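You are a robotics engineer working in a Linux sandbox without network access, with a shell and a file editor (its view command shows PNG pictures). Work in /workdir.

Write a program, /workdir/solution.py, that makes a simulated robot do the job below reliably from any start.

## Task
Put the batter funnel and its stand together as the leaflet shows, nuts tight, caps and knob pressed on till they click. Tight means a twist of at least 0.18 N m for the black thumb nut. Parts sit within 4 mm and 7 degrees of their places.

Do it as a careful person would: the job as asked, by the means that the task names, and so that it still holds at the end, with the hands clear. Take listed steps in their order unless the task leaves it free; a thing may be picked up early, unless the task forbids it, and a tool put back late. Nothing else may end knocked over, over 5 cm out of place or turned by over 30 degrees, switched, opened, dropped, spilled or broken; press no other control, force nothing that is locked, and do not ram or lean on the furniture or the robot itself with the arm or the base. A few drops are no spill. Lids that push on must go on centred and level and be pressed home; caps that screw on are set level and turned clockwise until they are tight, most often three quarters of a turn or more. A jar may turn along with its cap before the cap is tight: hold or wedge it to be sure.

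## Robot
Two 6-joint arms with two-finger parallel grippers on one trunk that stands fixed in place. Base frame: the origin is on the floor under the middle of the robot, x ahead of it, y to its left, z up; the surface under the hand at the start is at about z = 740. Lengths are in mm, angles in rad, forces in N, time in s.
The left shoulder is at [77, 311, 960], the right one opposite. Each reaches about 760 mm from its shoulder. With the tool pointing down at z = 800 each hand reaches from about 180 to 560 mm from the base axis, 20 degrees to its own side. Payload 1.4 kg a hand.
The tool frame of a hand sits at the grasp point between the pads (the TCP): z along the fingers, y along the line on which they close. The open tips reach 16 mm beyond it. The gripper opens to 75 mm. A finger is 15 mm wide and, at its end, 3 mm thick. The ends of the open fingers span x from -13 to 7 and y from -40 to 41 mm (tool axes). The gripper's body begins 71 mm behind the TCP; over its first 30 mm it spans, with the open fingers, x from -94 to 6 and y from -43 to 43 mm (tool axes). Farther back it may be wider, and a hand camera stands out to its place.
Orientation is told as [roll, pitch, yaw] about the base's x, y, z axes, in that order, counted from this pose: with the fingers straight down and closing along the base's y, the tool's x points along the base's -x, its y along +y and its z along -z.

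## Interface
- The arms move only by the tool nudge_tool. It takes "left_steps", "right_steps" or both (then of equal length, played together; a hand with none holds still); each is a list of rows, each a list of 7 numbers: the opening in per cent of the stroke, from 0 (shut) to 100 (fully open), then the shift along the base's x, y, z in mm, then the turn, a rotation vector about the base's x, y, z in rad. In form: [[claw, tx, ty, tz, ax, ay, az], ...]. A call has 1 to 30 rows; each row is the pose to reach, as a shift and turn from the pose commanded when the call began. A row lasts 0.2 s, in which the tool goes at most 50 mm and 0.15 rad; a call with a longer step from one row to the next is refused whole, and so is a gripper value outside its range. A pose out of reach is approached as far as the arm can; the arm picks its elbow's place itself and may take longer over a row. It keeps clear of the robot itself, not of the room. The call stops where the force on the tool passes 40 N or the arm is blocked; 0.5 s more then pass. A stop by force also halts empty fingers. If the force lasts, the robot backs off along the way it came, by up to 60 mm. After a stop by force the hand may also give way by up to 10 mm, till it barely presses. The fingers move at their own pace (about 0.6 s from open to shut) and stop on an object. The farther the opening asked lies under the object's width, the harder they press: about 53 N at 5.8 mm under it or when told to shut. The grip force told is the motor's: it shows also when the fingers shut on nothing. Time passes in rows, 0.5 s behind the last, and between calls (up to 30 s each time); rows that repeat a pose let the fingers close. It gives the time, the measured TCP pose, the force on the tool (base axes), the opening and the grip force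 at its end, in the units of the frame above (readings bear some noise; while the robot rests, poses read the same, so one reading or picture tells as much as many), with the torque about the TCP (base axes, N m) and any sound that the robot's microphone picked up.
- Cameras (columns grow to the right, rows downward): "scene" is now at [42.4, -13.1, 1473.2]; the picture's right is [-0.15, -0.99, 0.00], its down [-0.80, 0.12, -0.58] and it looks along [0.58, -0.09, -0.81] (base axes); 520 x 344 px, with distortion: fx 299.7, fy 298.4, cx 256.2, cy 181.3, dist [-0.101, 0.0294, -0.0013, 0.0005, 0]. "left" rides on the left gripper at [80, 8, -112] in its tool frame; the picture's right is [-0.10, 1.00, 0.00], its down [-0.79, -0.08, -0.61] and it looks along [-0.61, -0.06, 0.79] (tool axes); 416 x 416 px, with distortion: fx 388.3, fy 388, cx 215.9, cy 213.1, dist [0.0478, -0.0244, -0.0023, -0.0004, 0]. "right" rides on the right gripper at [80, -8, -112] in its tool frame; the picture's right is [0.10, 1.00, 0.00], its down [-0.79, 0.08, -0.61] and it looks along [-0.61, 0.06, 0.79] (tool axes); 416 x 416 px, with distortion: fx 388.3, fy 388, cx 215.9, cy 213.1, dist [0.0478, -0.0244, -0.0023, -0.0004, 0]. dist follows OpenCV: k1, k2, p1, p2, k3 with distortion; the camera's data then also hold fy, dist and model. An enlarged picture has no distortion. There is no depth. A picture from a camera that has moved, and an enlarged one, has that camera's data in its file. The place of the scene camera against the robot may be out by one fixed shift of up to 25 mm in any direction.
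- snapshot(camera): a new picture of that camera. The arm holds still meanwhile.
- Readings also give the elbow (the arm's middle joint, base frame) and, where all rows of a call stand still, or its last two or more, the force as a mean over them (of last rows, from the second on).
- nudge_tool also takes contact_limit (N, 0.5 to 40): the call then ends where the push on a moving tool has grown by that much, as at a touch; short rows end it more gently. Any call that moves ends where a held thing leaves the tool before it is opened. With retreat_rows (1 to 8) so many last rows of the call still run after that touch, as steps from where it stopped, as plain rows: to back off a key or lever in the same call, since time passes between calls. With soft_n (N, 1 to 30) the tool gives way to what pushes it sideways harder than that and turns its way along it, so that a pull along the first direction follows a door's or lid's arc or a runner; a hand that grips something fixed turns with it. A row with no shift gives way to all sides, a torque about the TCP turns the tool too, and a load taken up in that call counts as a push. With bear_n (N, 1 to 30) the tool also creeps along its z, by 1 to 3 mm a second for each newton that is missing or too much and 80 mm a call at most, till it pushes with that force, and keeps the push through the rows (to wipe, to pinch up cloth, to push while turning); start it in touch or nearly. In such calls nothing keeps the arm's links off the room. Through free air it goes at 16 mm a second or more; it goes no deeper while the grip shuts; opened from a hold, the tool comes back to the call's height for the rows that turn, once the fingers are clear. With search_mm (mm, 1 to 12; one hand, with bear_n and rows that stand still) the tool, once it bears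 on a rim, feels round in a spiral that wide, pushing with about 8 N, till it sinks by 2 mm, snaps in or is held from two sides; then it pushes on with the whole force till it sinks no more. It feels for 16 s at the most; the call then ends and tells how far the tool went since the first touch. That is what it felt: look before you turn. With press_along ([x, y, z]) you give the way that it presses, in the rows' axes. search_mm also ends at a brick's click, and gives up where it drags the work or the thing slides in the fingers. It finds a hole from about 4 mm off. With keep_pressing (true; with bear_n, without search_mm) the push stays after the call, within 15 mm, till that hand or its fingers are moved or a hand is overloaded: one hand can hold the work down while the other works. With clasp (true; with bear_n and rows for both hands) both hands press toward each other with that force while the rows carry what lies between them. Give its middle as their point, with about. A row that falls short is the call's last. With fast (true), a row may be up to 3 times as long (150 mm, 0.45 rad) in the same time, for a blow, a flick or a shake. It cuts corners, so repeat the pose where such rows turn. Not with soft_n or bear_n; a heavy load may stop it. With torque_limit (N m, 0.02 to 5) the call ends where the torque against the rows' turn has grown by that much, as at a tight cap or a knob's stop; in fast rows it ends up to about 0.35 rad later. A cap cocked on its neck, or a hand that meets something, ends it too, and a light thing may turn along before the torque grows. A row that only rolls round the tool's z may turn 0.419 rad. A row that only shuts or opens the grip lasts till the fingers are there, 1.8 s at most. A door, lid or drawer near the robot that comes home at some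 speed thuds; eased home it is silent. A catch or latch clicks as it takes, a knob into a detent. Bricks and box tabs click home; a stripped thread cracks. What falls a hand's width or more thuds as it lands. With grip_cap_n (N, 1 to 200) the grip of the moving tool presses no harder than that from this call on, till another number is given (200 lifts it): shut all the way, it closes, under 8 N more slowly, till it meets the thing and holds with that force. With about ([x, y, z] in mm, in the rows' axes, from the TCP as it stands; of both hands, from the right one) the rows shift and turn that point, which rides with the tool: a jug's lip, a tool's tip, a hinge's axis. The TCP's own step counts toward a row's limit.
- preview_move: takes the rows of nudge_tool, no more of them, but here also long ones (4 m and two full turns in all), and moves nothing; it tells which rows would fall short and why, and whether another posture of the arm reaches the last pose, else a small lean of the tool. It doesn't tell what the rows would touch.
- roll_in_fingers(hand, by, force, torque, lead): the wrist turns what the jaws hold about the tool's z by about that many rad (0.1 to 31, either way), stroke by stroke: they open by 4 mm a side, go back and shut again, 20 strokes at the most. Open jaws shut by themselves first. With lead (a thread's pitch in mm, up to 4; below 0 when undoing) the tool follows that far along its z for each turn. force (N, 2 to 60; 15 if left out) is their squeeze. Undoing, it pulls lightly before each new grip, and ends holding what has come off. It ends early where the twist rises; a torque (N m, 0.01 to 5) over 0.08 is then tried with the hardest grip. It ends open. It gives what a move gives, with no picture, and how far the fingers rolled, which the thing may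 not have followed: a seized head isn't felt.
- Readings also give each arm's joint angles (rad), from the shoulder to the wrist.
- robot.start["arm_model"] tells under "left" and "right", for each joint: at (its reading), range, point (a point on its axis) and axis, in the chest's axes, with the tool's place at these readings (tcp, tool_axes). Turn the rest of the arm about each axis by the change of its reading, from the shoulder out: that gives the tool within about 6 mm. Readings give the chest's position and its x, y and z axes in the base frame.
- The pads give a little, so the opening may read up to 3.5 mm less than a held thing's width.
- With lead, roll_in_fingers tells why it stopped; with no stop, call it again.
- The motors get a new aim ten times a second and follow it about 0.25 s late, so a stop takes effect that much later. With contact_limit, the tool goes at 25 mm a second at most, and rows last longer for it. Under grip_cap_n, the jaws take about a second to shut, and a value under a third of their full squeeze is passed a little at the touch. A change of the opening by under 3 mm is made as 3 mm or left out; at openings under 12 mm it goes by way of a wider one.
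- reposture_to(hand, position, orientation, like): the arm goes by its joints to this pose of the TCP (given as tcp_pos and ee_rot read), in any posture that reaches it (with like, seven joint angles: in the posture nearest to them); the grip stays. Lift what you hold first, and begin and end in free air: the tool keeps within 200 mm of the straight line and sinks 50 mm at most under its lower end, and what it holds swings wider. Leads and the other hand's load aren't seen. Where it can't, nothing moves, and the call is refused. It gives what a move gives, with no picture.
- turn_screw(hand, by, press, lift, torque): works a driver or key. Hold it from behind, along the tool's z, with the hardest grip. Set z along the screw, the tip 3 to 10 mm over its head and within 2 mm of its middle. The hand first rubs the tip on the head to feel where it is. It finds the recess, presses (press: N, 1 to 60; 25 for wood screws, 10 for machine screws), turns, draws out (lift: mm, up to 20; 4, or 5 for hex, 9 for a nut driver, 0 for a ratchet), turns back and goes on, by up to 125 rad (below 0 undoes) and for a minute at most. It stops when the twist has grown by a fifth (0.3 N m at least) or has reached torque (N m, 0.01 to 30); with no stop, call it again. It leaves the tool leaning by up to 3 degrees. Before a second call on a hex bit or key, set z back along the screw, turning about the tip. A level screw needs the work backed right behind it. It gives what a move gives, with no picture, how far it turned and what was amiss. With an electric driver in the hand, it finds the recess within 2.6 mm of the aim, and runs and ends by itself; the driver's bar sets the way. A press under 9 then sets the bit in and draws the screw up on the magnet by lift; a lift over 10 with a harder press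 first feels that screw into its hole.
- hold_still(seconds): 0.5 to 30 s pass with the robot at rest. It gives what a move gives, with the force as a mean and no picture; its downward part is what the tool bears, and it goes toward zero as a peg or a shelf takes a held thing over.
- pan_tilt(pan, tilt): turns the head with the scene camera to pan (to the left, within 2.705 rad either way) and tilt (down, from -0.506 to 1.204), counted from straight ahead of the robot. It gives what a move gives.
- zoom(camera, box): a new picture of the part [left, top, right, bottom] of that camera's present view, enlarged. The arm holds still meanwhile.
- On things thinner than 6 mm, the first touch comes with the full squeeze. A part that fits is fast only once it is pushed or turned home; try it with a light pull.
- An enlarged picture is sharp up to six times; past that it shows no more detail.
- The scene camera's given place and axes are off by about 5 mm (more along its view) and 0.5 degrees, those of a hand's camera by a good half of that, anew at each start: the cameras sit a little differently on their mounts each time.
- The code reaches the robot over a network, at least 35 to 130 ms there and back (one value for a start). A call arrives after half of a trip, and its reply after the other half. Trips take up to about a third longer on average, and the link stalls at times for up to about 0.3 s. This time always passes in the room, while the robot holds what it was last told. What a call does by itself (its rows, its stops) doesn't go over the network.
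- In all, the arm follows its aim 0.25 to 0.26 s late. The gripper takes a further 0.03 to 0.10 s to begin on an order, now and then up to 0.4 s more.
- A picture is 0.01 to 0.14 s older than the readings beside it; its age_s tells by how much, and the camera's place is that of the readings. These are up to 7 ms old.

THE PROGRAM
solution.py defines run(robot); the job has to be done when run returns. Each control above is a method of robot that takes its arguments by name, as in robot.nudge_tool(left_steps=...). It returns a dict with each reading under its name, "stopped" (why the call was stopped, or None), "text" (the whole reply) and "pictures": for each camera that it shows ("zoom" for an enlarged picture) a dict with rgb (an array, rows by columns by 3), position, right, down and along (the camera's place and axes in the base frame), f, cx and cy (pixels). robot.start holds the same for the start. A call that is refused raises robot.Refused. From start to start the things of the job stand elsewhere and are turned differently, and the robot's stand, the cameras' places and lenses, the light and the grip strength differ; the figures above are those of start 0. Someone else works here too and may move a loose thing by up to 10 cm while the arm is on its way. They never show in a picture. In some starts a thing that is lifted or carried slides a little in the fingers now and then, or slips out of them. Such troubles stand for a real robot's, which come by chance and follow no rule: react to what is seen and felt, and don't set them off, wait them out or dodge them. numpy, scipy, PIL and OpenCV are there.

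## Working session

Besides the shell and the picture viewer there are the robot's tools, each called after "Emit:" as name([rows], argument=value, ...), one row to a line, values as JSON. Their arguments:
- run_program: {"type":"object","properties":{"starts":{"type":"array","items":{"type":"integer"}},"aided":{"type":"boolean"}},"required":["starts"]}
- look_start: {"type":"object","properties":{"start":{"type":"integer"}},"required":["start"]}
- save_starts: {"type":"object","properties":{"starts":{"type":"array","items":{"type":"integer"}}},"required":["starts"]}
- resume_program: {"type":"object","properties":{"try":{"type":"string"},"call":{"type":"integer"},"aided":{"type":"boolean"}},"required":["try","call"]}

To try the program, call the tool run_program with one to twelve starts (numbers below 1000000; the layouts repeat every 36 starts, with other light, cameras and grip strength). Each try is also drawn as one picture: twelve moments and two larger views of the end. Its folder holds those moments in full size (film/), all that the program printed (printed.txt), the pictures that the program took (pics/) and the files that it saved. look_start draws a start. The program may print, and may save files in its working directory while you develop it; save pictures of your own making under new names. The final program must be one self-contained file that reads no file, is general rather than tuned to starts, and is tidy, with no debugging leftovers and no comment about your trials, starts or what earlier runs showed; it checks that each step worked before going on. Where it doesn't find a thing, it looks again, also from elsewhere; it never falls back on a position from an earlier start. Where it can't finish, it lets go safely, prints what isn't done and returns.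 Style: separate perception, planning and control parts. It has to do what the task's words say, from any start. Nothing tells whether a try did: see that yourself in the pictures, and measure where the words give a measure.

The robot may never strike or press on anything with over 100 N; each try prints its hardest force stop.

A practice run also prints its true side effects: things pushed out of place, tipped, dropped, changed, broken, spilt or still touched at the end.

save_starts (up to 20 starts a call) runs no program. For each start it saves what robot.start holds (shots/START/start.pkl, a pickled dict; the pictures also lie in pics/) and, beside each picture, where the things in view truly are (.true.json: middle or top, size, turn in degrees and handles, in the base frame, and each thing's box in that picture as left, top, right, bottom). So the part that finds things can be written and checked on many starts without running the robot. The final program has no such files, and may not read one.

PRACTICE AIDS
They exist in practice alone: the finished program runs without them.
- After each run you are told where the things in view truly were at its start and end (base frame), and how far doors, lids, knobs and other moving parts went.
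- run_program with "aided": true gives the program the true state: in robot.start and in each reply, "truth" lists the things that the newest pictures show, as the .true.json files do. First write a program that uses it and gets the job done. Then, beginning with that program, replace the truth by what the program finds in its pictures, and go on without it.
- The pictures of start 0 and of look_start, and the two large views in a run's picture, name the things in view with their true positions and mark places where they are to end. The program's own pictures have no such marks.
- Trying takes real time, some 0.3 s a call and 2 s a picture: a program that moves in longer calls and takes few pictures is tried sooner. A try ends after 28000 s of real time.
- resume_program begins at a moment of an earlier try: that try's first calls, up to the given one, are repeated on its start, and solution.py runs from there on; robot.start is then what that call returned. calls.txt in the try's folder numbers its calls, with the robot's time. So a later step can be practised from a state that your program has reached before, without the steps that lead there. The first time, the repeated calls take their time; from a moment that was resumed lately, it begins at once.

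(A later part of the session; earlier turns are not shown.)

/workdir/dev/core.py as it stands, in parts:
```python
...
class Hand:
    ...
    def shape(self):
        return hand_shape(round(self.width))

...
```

```bash
cd /workdir; cat > lk.py <<'E'
import sys,glob,cv2,numpy as np
d=glob.glob('/workdir/runs/'+sys.argv[1])[-1]; ids=[]
for a in sys.argv[2].split(','):
    ids+=list(range(int(a.split('-')[0]),int(a.split('-')[-1])+1))
size=int(sys.argv[3]) if len(sys.argv)>3 else 300; cols=min(len(ids),1500//size)
M=np.zeros((size*((len(ids)+cols-1)//cols),size*cols,3),np.uint8)
for k,i in enumerate(ids):
    im=cv2.imread(f'{d}/looks/{i:03d}.jpg')
    if im is None: continue
    im=cv2.resize(im,(size,size*im.shape[0]//im.shape[1]),interpolation=cv2.INTER_AREA); M[k//cols*size:k//cols*size+im.shape[0],k%cols*size:k%cols*size+size]=im
cv2.imwrite('/workdir/pics/a.png',M)
E
python3 lk.py 008_start13 15-19,29-33,36-40,57-61
```

```text
(no output)
```

View /workdir/pics/a.png

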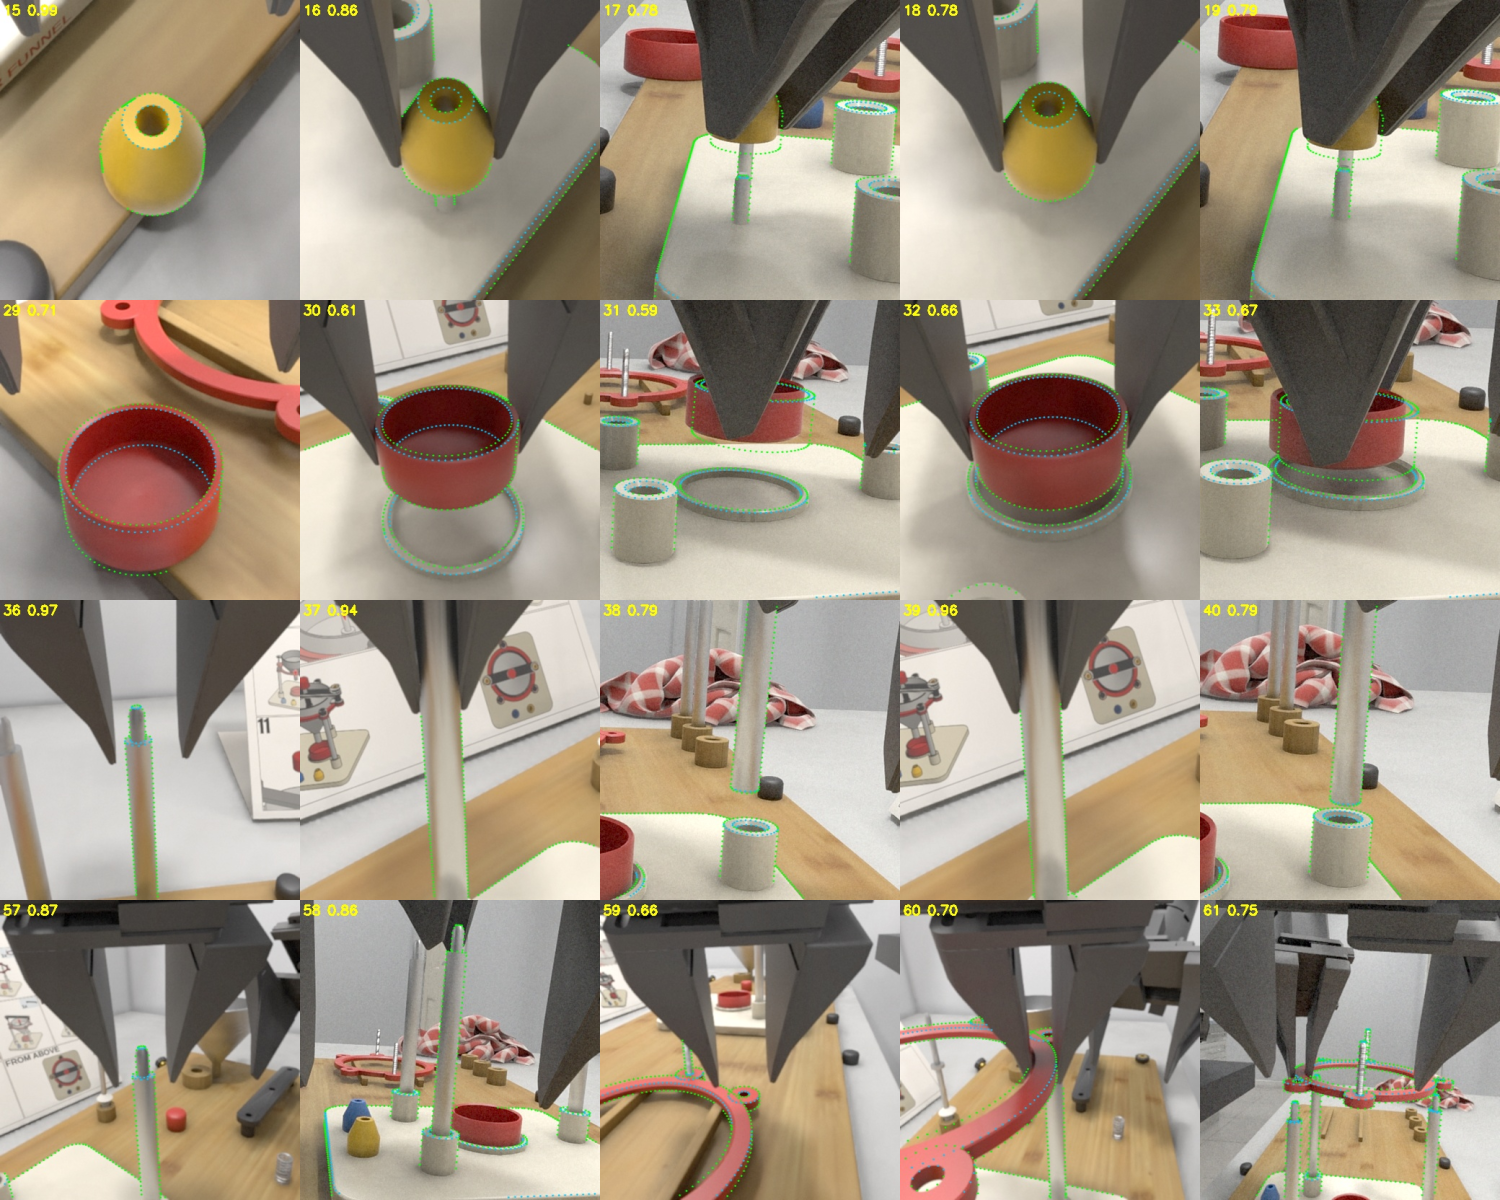

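```bash
cd /workdir; ls; wc -l src/*.py dev/*.py
```

```text
build.py
dev
lk.py
mont.py
pics
runs
shots
show_truth.py
solution.py
src
start0
stats_truth.py
   242 src/a_geometry.py
   208 src/b_shapes.py
    82 src/c_kinematics.py
   170 src/d_belief.py
   223 src/e_matching.py
    89 src/f_scene.py
   261 src/g_planning.py
   236 src/h_control.py
   230 src/i_job.py
    57 dev/ba.py
    74 dev/ba2.py
   157 dev/cad.py
  1758 dev/core.py
    76 dev/drive.py
   100 dev/exp1.py
     7 dev/f1.py
    16 dev/f2.py
     9 dev/f3.py
    21 dev/f4.py
     7 dev/f5.py
    14 dev/f6.py
  1747 dev/final.py
    36 dev/g1.py
    43 dev/kin.py
    10 dev/m1.py
    30 dev/p1.py
    30 dev/probe_common.py
    21 dev/t1.py
    16 dev/t2.py
    10 dev/t3.py
    57 dev/t4.py
    17 dev/t5.py
    43 dev/t6.py
    24 dev/t7.py
     9 dev/t8.py
    24 dev/tools.py
     9 dev/v1.py
    36 dev/vis.py
  6199 total
```

```bash
cd /workdir; cat src/a_geometry.py src/b_shapes.py
```

```text
"""Assembles the batter funnel and its stand as the leaflet shows.

The file has four parts: models (shapes, arm), perception, planning and control.
Lengths are in mm, angles in rad; poses are 4 x 4 matrices; a twist is (shift, turn).
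World poses are told in the frame of the stand: its axis is x = y = 0, and z is the base's height.
"""
import itertools
from dataclasses import dataclass, field
from functools import cached_property, lru_cache

import cv2
import numpy as np
from scipy.sparse.csgraph import dijkstra
from scipy.spatial import ConvexHull
from scipy.spatial.distance import cdist
from scipy.spatial.transform import Rotation

# ======================================================================================
# Geometry
# ======================================================================================

EX, EY, EZ = np.eye(3)


def unit(v):
    v = np.asarray(v, float)
    return v / np.maximum(np.linalg.norm(v, axis=-1, keepdims=True), 1e-12)


def skew(w):
    return np.array([[0.0, -w[2], w[1]], [w[2], 0.0, -w[0]], [-w[1], w[0], 0.0]])


def rot(w):
    """The rotation matrix of a rotation vector."""
    return cv2.Rodrigues(np.asarray(w, float))[0]


def turning(axis, angle):
    """The rotations about a unit axis by one angle or by a stack of angles."""
    K, angle = skew(axis), np.asarray(angle, float)[..., None, None]
    return np.eye(3) + np.sin(angle) * K + (1 - np.cos(angle)) * (K @ K)


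def rotvec(R):
    return Rotation.from_matrix(R).as_rotvec()


def swing(a, b):
    """The smallest rotation that takes the direction a to b."""
    a, b = unit(a), unit(b)
    axis = np.cross(a, b)
    if np.linalg.norm(axis) < 1e-9:
        axis = np.cross(a, EY if abs(a[1]) < 0.9 else EX)
    return rot(unit(axis) * angle_between(a, b))


def angle_between(a, b):
    return np.arctan2(np.linalg.norm(np.cross(a, b)), np.dot(a, b))


def pose(R=np.eye(3), p=(0, 0, 0)):
    T = np.zeros(np.broadcast_shapes(np.shape(R)[:-2], np.shape(p)[:-1]) + (4, 4))
    T[..., :3, :3], T[..., :3, 3], T[..., 3, 3] = R, p, 1
    return T


def moved(T, shift):
    return pose(T[..., :3, :3], T[..., :3, 3] + shift)


def inverse(T):
    return pose(T[:3, :3].T, -T[:3, :3].T @ T[:3, 3])


def apply(T, X):
    """The points X of the frame T (or of each frame of a stack) in the frame that T is told in."""
    X = np.asarray(X, float)
    return X @ np.swapaxes(T[..., :3, :3], -1, -2) + (T[..., :3, 3] if X.ndim == 1 else T[..., None, :3, 3])


def small_pose(twist):
    return pose(rot(twist[3:]), twist[:3])


def adjoint(T):
    """Takes a twist in the frame T to the frame that T is told in."""
    A = np.zeros((6, 6))
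    A[:3, :3] = A[3:, 3:] = T[:3, :3]
    A[:3, 3:] = skew(T[:3, 3]) @ T[:3, :3]
    return A


def between(A, B, share):
    turn = rotvec(B[:3, :3] @ A[:3, :3].T)
    return pose(rot(turn * share) @ A[:3, :3], A[:3, 3] + share * (B[:3, 3] - A[:3, 3]))


def spread(shift, turn):
    """The covariance of a twist with these standard deviations (one or three of each)."""
    return np.diag(np.r_[np.ones(3) * shift, np.ones(3) * turn] ** 2)


def rounded_box(x0, x1, y0, y1, radius, steps=5):
    corners = [(x1 - radius, y1 - radius), (x0 + radius, y1 - radius),
               (x0 + radius, y0 + radius), (x1 - radius, y0 + radius)]
    return [(x + radius * np.cos(a), y + radius * np.sin(a)) for k, (x, y) in enumerate(corners)
            for a in (k + np.linspace(0, 1, steps + 1)) * np.pi / 2]


def prism(outline, z0, z1):
    return [(x, y, z) for z in (z0, z1) for x, y in outline]


def box(x0, x1, y0, y1, z0, z1):
    return list(itertools.product((x0, x1), (y0, y1), (z0, z1)))


class Shape:
    """A solid made of lathed pieces and convex hulls.

    A lathed piece is (x, y, profile): the profile's (radius, z) points run with the material on their left.
    """

    CREASE = 0.8

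    def __init__(self, lathes=(), hulls=()):
        self.lathes = [(x, y, np.array(p, float)) for x, y, p in lathes]
        self.faces = np.array([[x, y, *p[i], *p[i + 1]] for x, y, p in self.lathes
                               for i in range(len(p) - 1)]).reshape(-1, 6)
        self.planes, ridges, corners = [], [], []
        for points in hulls:
            hull = ConvexHull(np.array(points, float))
            self.planes.append(np.unique(hull.equations.round(4), axis=0))
            corners.append(hull.points)
            for i, near in enumerate(hull.neighbors):
                for k, j in enumerate(near):
                    na, nb = hull.equations[i, :3], hull.equations[j, :3]
                    if i < j and na @ nb < 0.9999:
                        ridges.append(np.r_[hull.points[np.delete(hull.simplices[i], k)].ravel(), na, nb])
        self.ridges = np.array(ridges).reshape(-1, 12)
        for x, y, p in self.lathes:
            r = p[:, 0].max()
            corners.append(box(x - r, x + r, y - r, y + r, p[:, 1].min(), p[:, 1].max()))
        corners = np.vstack(corners)
        self.low, self.high = corners.min(0), corners.max(0)
        self.middle = (self.low + self.high) / 2
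        self.corners = np.array(list(itertools.product(*zip(self.low, self.high))))

    @cached_property
    def skin(self):
        """Points on the surface, about 7 mm apart."""
        points = [np.linspace(r[:3], r[3:6], int(np.linalg.norm(r[3:6] - r[:3]) / 7) + 2) for r in self.ridges]
        for x, y, r0, z0, r1, z1 in self.faces:
            for r, z in np.linspace((r0, z0), (r1, z1), int(np.hypot(r1 - r0, z1 - z0) / 9) + 1, endpoint=False):
                a = np.linspace(0, 2 * np.pi, 4 * int(r / 4 + 1.5), endpoint=False)
                points.append(np.c_[x + r * np.cos(a), y + r * np.sin(a), z + 0 * a])
        return np.unique(np.vstack(points).round(2), axis=0)

    def blocks(self, X, eye):
        """Which of the sight lines from the points X to the eye this shape cuts."""
        D = eye - X
        D = np.where(np.abs(D) < 1e-9, 1e-9, D)
        t0, t1 = (self.low - X) / D, (self.high - X) / D
        near = np.maximum(np.minimum(t0, t1).max(1), 0) <= np.minimum(np.maximum(t0, t1).min(1), 1)
        if near.any():
            near[near] = self._cuts(X[near], D[near])
        return near

    def _cuts(self, X, D):
        cx, cy, r0, z0, r1, z1 = self.faces.T
        px, py, pz = X[:, :1] - cx, X[:, 1:2] - cy, X[:, 2:] - z0
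        dx, dy, dz = D[:, :1], D[:, 1:2], D[:, 2:]
        height = np.where(np.abs(z1 - z0) < 1e-3, 1e-3, z1 - z0)
        slope = (r1 - r0) / height
        r = r0 + slope * pz
        a = dx * dx + dy * dy - (slope * dz) ** 2
        b = px * dx + py * dy - r * slope * dz
        square = b * b - a * (px * px + py * py - r * r)
        hit = np.zeros(len(X), bool)
        for sign in (-1, 1):
            t = (sign * np.sqrt(np.maximum(square, 0)) - b) / np.where(np.abs(a) < 1e-9, 1e-9, a)
            along = (pz + t * dz) / height
            hit |= ((square > 0) & (t > 0) & (t < 1) & (along >= 0) & (along <= 1)).any(1)
        for planes in self.planes:
            rate = D @ planes[:, :3].T
            t = -(X @ planes[:, :3].T + planes[:, 3]) / np.where(np.abs(rate) < 1e-9, 1e-9, rate)
            hit |= np.where(rate <= -1e-9, t, 0).max(1, initial=0) < np.where(rate > -1e-9, t, 1).min(1, initial=1)
        return hit

    def distance(self, X):
        """How far the points X lie outside the shape."""
        best = np.full(len(X), np.inf)
        for x, y, p in self.lathes:
            q = np.c_[np.hypot(X[:, 0] - x, X[:, 1] - y), X[:, 2]][:, None] - p
            edge = np.roll(p, -1, 0) - p
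            t = np.clip((q * edge).sum(2) / np.maximum((edge * edge).sum(1), 1e-9), 0, 1)
            gap = np.linalg.norm(q - t[..., None] * edge, axis=2).min(1)
            spans = (q[..., 1] > 0) != (q[..., 1] > edge[:, 1])
            right = (edge[:, 0] * q[..., 1] - edge[:, 1] * q[..., 0]) * np.sign(edge[:, 1]) > 0
            best = np.minimum(best, np.where((spans & right).sum(1) % 2, -gap, gap))
        for planes in self.planes:
            best = np.minimum(best, (X @ planes[:, :3].T + planes[:, 3]).max(1))
        return best

    def edges(self, eye, step):
        """The outlines and creases that face the eye, as rows of point, tangent, outward normal, is-outline."""
        rows = []

        def add(X, tangent, na, nb, sharp):
            fa, fb = ((eye - X) * na).sum(1) > 0, ((eye - X) * nb).sum(1) > 0
            rows.append(np.c_[X, tangent, unit(na + nb), fa != fb][(fa != fb) | (fa & fb & sharp)])

        for x, y, p in self.lathes:
            d = unit(np.diff(p, axis=0))
            nr, nz = d[:, 1], -d[:, 0]
            for i in range(0 if np.allclose(p[0], p[-1]) else 1, len(p) - 1):
                if p[i, 0] > 0:
                    count = int(max(10, 2 * np.pi * p[i, 0] / step))
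                    a = (np.arange(count) + 0.5) * 2 * np.pi / count
                    out = np.c_[np.cos(a), np.sin(a), 0 * a]
                    add([x, y, p[i, 1]] + p[i, 0] * out, np.cross(EZ, out), nr[i - 1] * out + nz[i - 1] * EZ,
                        nr[i] * out + nz[i] * EZ, d[i - 1] @ d[i] < self.CREASE)
            ex, ey = eye[0] - x, eye[1] - y
            for i in np.flatnonzero(nr > 0.05):
                c = (nr[i] * p[i, 0] - nz[i] * (eye[2] - p[i, 1])) / (nr[i] * np.hypot(ex, ey) + 1e-9)
                count = int(np.linalg.norm(p[i + 1] - p[i]) / step + 0.7)
                if abs(c) < 1 and count:
                    rz = p[i] + np.outer((np.arange(count) + 0.5) / count, p[i + 1] - p[i])
                    for a in np.arctan2(ey, ex) + np.array([1, -1]) * np.arccos(c):
                        out = np.array([np.cos(a), np.sin(a), 0])
                        rest = np.r_[d[i, 0] * out + d[i, 1] * EZ, nr[i] * out + nz[i] * EZ, 1]
                        rows.append(np.c_[[x, y, 0] + rz[:, :1] * out + rz[:, 1:] * EZ, np.tile(rest, (count, 1))])
        if len(self.ridges):
            start, run = self.ridges[:, :3], self.ridges[:, 3:6] - self.ridges[:, :3]
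            length = np.linalg.norm(run, axis=1)
            at = np.arange(step / 2, length.sum(), step)
            k = np.searchsorted(np.cumsum(length), at)
            share = 1 - (np.cumsum(length)[k] - at) / length[k]
            na, nb = self.ridges[k, 6:9], self.ridges[k, 9:]
            add(start[k] + share[:, None] * run[k], unit(run[k]), na, nb, (na * nb).sum(1) < self.CREASE)
        return np.vstack(rows)
# ======================================================================================
# Models of the parts, their surroundings and the hand
# ======================================================================================

TABLE_Z, BOARD_Z, PLATE_Z = 740.0, 752.0, 766.0
TABLE_EDGE, BOARD_HALF = -212.0, np.array([160.0, 430.0])
SOCKETS = [(76 * np.cos(a), 76 * np.sin(a)) for a in np.radians([0, 135, -135])]
STUDS = [(0.0, 76.0), (0.0, -76.0)]
PEGS = [(-98.0, 24.0), (-98.0, -24.0)]
LEG_HOLDERS = [(125.0, 269.0), (125.0, 327.0), (125.0, 385.0)]
ROD_HOLDER, FUNNEL_HOLDER, RING_REST = (115.0, -155.0), (70.0, -310.0), (-30.0, 310.0)
SHOULDER, RING_THICKNESS, STUD_TOP, EAR_Z, EAR_THICKNESS, BRIDGE_TOP, COLLAR_TOP = 136.0, 7.0, 47.0, 106.0, 2.0, 26.0, 98.0


def tube(inner, outer, z0, z1):
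    return [(inner, z0), (outer, z0), (outer, z1), (inner, z1), (inner, z0)]


def dome(radius, height, fillet):
    return [(radius - fillet * (1 - np.cos(a)), height - fillet * (1 - np.sin(a)))
            for a in np.linspace(0, np.pi / 2, 5)] + [(0, height)]


def lathed(profile):
    return Shape([(0, 0, profile)])


def nozzle(tip, bore):
    return lathed([(bore, 1.2), (bore + 1.2, 0), (11, 0), (11, 10.5), (tip, 22.5), (bore, 22.5), (bore, 1.2)])


PLATE = Shape([(x, y, [(11.5, 0), (11.5, 24), (7.75, 24), (6.25, 22.5), (6.25, 0)]) for x, y in SOCKETS]
              + [(x, y, [(0, 0), (2.55, 0), (2.55, 13), (1.5, 15), (0, 15)]) for x, y in PEGS]
              + [(0, 0, [(31.5, 0), (31.5, 4.2), (28.6, 4.2), (28.6, 0)])],
              [prism(rounded_box(-119.6, 94.7, -94.6, 94.6, 21.6), -10.4, 0)])
LEG = lathed([(0, 0), (5, 0), (6, 1), (6, SHOULDER), (3.5, SHOULDER), (3.5, 148.9), (2, 152), (0, 152)])
CUP = lathed([(0, 0), (27.5, 0), (27.5, 22), (25.1, 22), (25.1, 2.4), (0, 2.4)])
NARROW_NOZZLE, WIDE_NOZZLE = nozzle(5.5, 2.9), nozzle(6.0, 3.3)
CAP = lathed([(0, 11), (3.6, 11), (3.6, 1.3), (4.9, 0), (9, 0)] + dome(9, 14, 3))
KNOB = lathed([(0, 14), (3.6, 14), (3.6, 1.3), (4.9, 0), (12, 0), (13, 1)] + dome(13, 22, 4))
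NUT = lathed([(3.2, 1), (4.2, 0), (7.3, 0), (7.3, 3.8), (12.6, 3.8), (12.6, 14), (3.2, 14), (3.2, 1)])
SPRING = lathed(tube(5.5, 6.9, 0, 26))
ROD = lathed([(0, 0), (5.2, 0), (5.2, 25.4), (10.65, 30.8), (3.5, 36.8), (3.5, 94), (8, 94), (8, COLLAR_TOP),
              (3.5, COLLAR_TOP), (3.5, 155.8), (1.8, 161), (0, 161)])
RING = Shape([(0, 0, tube(58, 70.2, 0, RING_THICKNESS))]
             + [(x, y, tube(3.9, 11.5, 0, RING_THICKNESS)) for x, y in SOCKETS]
             + [(x, y, [(0, 0), (11.5, 0), (11.5, RING_THICKNESS), (3, RING_THICKNESS), (3, STUD_TOP - 1.5),
                        (2, STUD_TOP), (0, STUD_TOP)]) for x, y in STUDS])
FUNNEL = Shape([(0, 0, [(5.7, 0), (6.9, 0), (6.9, 24.5), (54.7, 88), (54.7, 126), (53.5, 126), (53.5, 88.3),
                        (5.7, 25), (5.7, 0)])]
               + [(x, y, tube(3.9, 10.7, EAR_Z, EAR_Z + EAR_THICKNESS)) for x, y in STUDS])
BRIDGE = Shape([(x, y, [(3.3, 0), (7.6, 0), (7.6, 25.9), (3.3, 26.02), (3.3, 0)]) for x, y in STUDS]
               + [(0, 0, [(4, 25), (4, 26.05), (0, 26.05)])],
               [prism(rounded_box(-13, 13, -88.3, 88.3, 11), 19.2, BRIDGE_TOP)])

BOARD = Shape(hulls=[prism(rounded_box(-160, 160, -430, 430, 12), TABLE_Z, BOARD_Z)])
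HOLDERS = Shape([(x, y, tube(7.1, 13.9, BOARD_Z, BOARD_Z + 21.5)) for x, y in LEG_HOLDERS]
                + [(*ROD_HOLDER, tube(6, 13, BOARD_Z, BOARD_Z + 19.6)),
                   (*FUNNEL_HOLDER, tube(8.9, 24, BOARD_Z, BOARD_Z + 22.7))],
                [box(RING_REST[0] + x - 3.8, RING_REST[0] + x + 3.8, RING_REST[1] - 74, RING_REST[1] + 74,
                     BOARD_Z, BOARD_Z + 10) for x in (-38, 33.5)])
TABLE = Shape(hulls=[box(TABLE_EDGE, 500, -720, 720, TABLE_Z - 40, TABLE_Z)])
TOWEL = Shape(hulls=[box(20, 340, 500, 690, TABLE_Z, TABLE_Z + 50)])
LEAFLET = Shape(hulls=[box(200, 400, -260, 300, TABLE_Z, TABLE_Z + 1) + box(280, 400, -260, 300, 1060, 1061)])
PLATFORM = Shape(hulls=[box(-200, 160, -420, 420, 850, 893)])

# A finger as (z, x of its slanted front edge, thickness); its back edge is straight.
FINGER_SECTIONS = np.array([(16, -5, 3), (-18, -33.5, 8.5), (-37, -52, 17), (-47, -71, 21),
                            (-55, -94, 25), (-72, -94, 25)], float)
FINGER_BACK = 7.0
PAD = np.array([1.0, 0.0, 9.0])
FULL_OPENING = 75.0
OPEN_FINGERTIPS = Shape(hulls=[[(x, side * (FULL_OPENING / 2 + y), z)
                                for z, xs, ys in ((16, (-5.4, 6.5), (0.2, 3.0)), (-18, (-33.5, 7.5), (0.95, 8.5)))
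                                for x in xs for y in ys] for side in (1, -1)])


@lru_cache(None)
def hand_shape(opening):
    """The hand as it hides things from the cameras."""
    slices = [[(x, side * (opening / 2 + y), z) for z, front, thickness in sections
               for x in (front - 0.5, FINGER_BACK + 0.5) for y in (0.2, thickness + 0.5)]
              for side in (1, -1) for sections in (FINGER_SECTIONS[:2], FINGER_SECTIONS[1:])]
    return Shape([(-44, 0, [(0, -200), (31, -200), (31, -92), (0, -92)])], slices + [box(-94, 9, -43, 43, -92, -63)])


@lru_cache(None)
def hand_balls(opening):
    """Balls (x, y, z, radius) that cover the hand. Away from the fingertips they are wider, for safety."""
    balls = []
    for z in (14.5, 10, 4, -3, -11, -20, -31, -44, -60):
        front, thickness = (np.interp(-z, -FINGER_SECTIONS[:, 0], FINGER_SECTIONS[:, k]) for k in (1, 2))
        r = thickness / 2
        for x in np.linspace(front + r, FINGER_BACK - r, int((FINGER_BACK - front) / (2 * r + 3)) + 2):
            balls += [(x, side * (opening / 2 + r), z, r + max(0.0, -0.06 * z)) for side in (1, -1)]
    balls += [(x, y, -81, 17) for x in np.linspace(-83, -4, 5) for y in np.linspace(-33, 33, 4)]
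    balls += [(-44, 0, z, 38) for z in (-110, -140, -172)] + [(-80, 0, -102, 24)]
    balls += [(x, 0, -122, 12) for x in (0, 18, 36, 54)]
    return np.array(balls + [(86, 0, -119, 26)], float)


@dataclass(eq=False)
class Rest:
    """A way to lie on a level floor: the tilt from upright, and how far off that the part may be let go."""

    tilt: float
    leeway: float = 0.0


@dataclass(eq=False)
class Kind:
    """A kind of part. A hold is a point between the pads, the fingers' heading there and the width they meet."""

    name: str
    shape: Shape
    colour: str
    holds: list
    rests: list
    turns: int = 0
    flips: bool = False
    squeeze: float = 30.0

    @cached_property
    def symmetries(self):
        count = self.turns or 24
        spins = pose(turning(EZ, np.arange(count) * 2 * np.pi / count))
        flip = pose(turning(EX, np.pi), self.shape.high[2] * EZ)
        return np.concatenate([spins, spins @ flip]) if self.flips else spins

    def resting(self, R, x, y, floor):
        """The pose with these axes that has its middle over x, y and its lowest point on the floor."""
        middle = R @ (self.shape.middle * EZ if self.turns == 1 else self.shape.middle)
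        return pose(R, [x - middle[0], y - middle[1], floor - (self.shape.skin @ R[2]).min()])


def across(width, *heights):
    return [((0, 0, z), 0.0, width) for z in heights]


def along_wall(radius, z, width, degrees):
    return [((radius * np.cos(a), radius * np.sin(a), z), a + side * np.pi / 2, width)
            for a in np.radians(degrees) for side in (1, -1)]


LYING, UPSIDE_DOWN = np.pi / 2, np.pi
NOZZLE_RESTS = [Rest(0, 0.55), Rest(LYING), Rest(1.97), Rest(UPSIDE_DOWN)]
KINDS = {kind.name: kind for kind in [
    Kind("wide nozzle", WIDE_NOZZLE, "yellow", across(22, 8), NOZZLE_RESTS),
    Kind("narrow nozzle", NARROW_NOZZLE, "blue", across(22, 8), NOZZLE_RESTS),
    Kind("drip cup", CUP, "red", across(55, 13), [Rest(0, 0.55), Rest(LYING), Rest(UPSIDE_DOWN)], squeeze=15.0),
    Kind("leg", LEG, "steel", across(12, 115, 90), [Rest(LYING, 0.02)]),
    Kind("carrier ring", RING, "red", along_wall(64, 3.5, 12, [s * a for s in (1, -1) for a in (25, 45, 65, 112, 160)]
                                                  + [180]), [Rest(0, 0.02)], turns=1, squeeze=50.0),
    Kind("cap", CAP, "black", across(18, 8), [Rest(0, 0.5), Rest(LYING, 0.37), Rest(UPSIDE_DOWN)], squeeze=50.0),
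    Kind("funnel", FUNNEL, "steel", along_wall(54.1, 120, 1.2, range(-60, 61, 15)), [Rest(0)], turns=2, squeeze=50.0),
    Kind("valve rod", ROD, "steel", across(7, 147), [Rest(LYING, 0.02)]),
    Kind("spring", SPRING, "steel", across(13.8, 17), [Rest(0, 0.2), Rest(LYING, 0.4)], flips=True, squeeze=15.0),
    Kind("bridge", BRIDGE, "black", [((0, y, 22), np.pi / 2, 26) for y in (-45, -22, 0, 22)], [Rest(0, 0.02)],
         turns=2, squeeze=50.0),
    Kind("thumb nut", NUT, "black", across(25, 9), [Rest(0, 0.37), Rest(LYING, 0.2), Rest(UPSIDE_DOWN)], squeeze=50.0),
    Kind("knob", KNOB, "red", across(26, 12), [Rest(0, 0.5), Rest(LYING, 0.4), Rest(UPSIDE_DOWN)], squeeze=50.0),
]}


@dataclass(eq=False)
class Place:
    """Where a part belongs, in the frame of what carries it.

    The part first engages at the height entry above its place, with its point tip; clear is the height at which it
    can be brought in from the side. The guides are the places of other parts that it has to meet.
    """

    name: str
    kind: str
    carrier: str
    at: tuple
    entry: float
    finish: str = "rest"
    clear: float = 0.0
    tip: tuple = (0.0, 0.0, 0.0)
    guides: tuple = ()
    lever: float = 12.0
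    pitch: float = 0.45

    def __post_init__(self):
        self.clear = max(self.clear, self.entry + 14)


LEGS = ("far leg", "left leg", "right leg")
BRIDGE_Z = RING_THICKNESS + EAR_THICKNESS
PLACES = [
    Place("wide nozzle", "wide nozzle", "plate", (*PEGS[1], 0), 15),
    Place("narrow nozzle", "narrow nozzle", "plate", (*PEGS[0], 0), 15),
    Place("drip cup", "drip cup", "plate", (0, 0, 0), 4.2, clear=32, lever=25),
    *[Place(name, "leg", "plate", (x, y, 0), 24, lever=30, pitch=0.6) for name, (x, y) in zip(LEGS, SOCKETS)],
    Place("carrier ring", "carrier ring", "plate", (0, 0, SHOULDER), 16, guides=LEGS, lever=70),
    *[Place("cap on the " + name, "cap", name, (0, 0, SHOULDER + RING_THICKNESS), 16 - RING_THICKNESS, "click",
            guides=("carrier ring",)) for name in LEGS],
    Place("funnel", "funnel", "carrier ring", (0, 0, RING_THICKNESS - EAR_Z), STUD_TOP - RING_THICKNESS, clear=125,
          tip=(0, 0, EAR_Z), lever=70),
    Place("valve rod", "valve rod", "funnel", (0, 0, -2), 28, clear=140, lever=30, pitch=0.6),
    Place("spring", "spring", "valve rod", (0, 0, COLLAR_TOP), 161 - COLLAR_TOP, pitch=0.7),
    Place("bridge", "bridge", "carrier ring", (0, 0, BRIDGE_Z), STUD_TOP - BRIDGE_Z, guides=("valve rod", "funnel"),
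          lever=70),
    *[Place(side + " thumb nut", "thumb nut", "carrier ring", (x, y, BRIDGE_Z + BRIDGE_TOP),
            STUD_TOP - BRIDGE_Z - BRIDGE_TOP, "screw", guides=("bridge",)) for side, (x, y) in zip(("left", "right"), STUDS)],
    Place("knob", "knob", "valve rod", (0, 0, 147), 14, "click", guides=("bridge",)),
]
```

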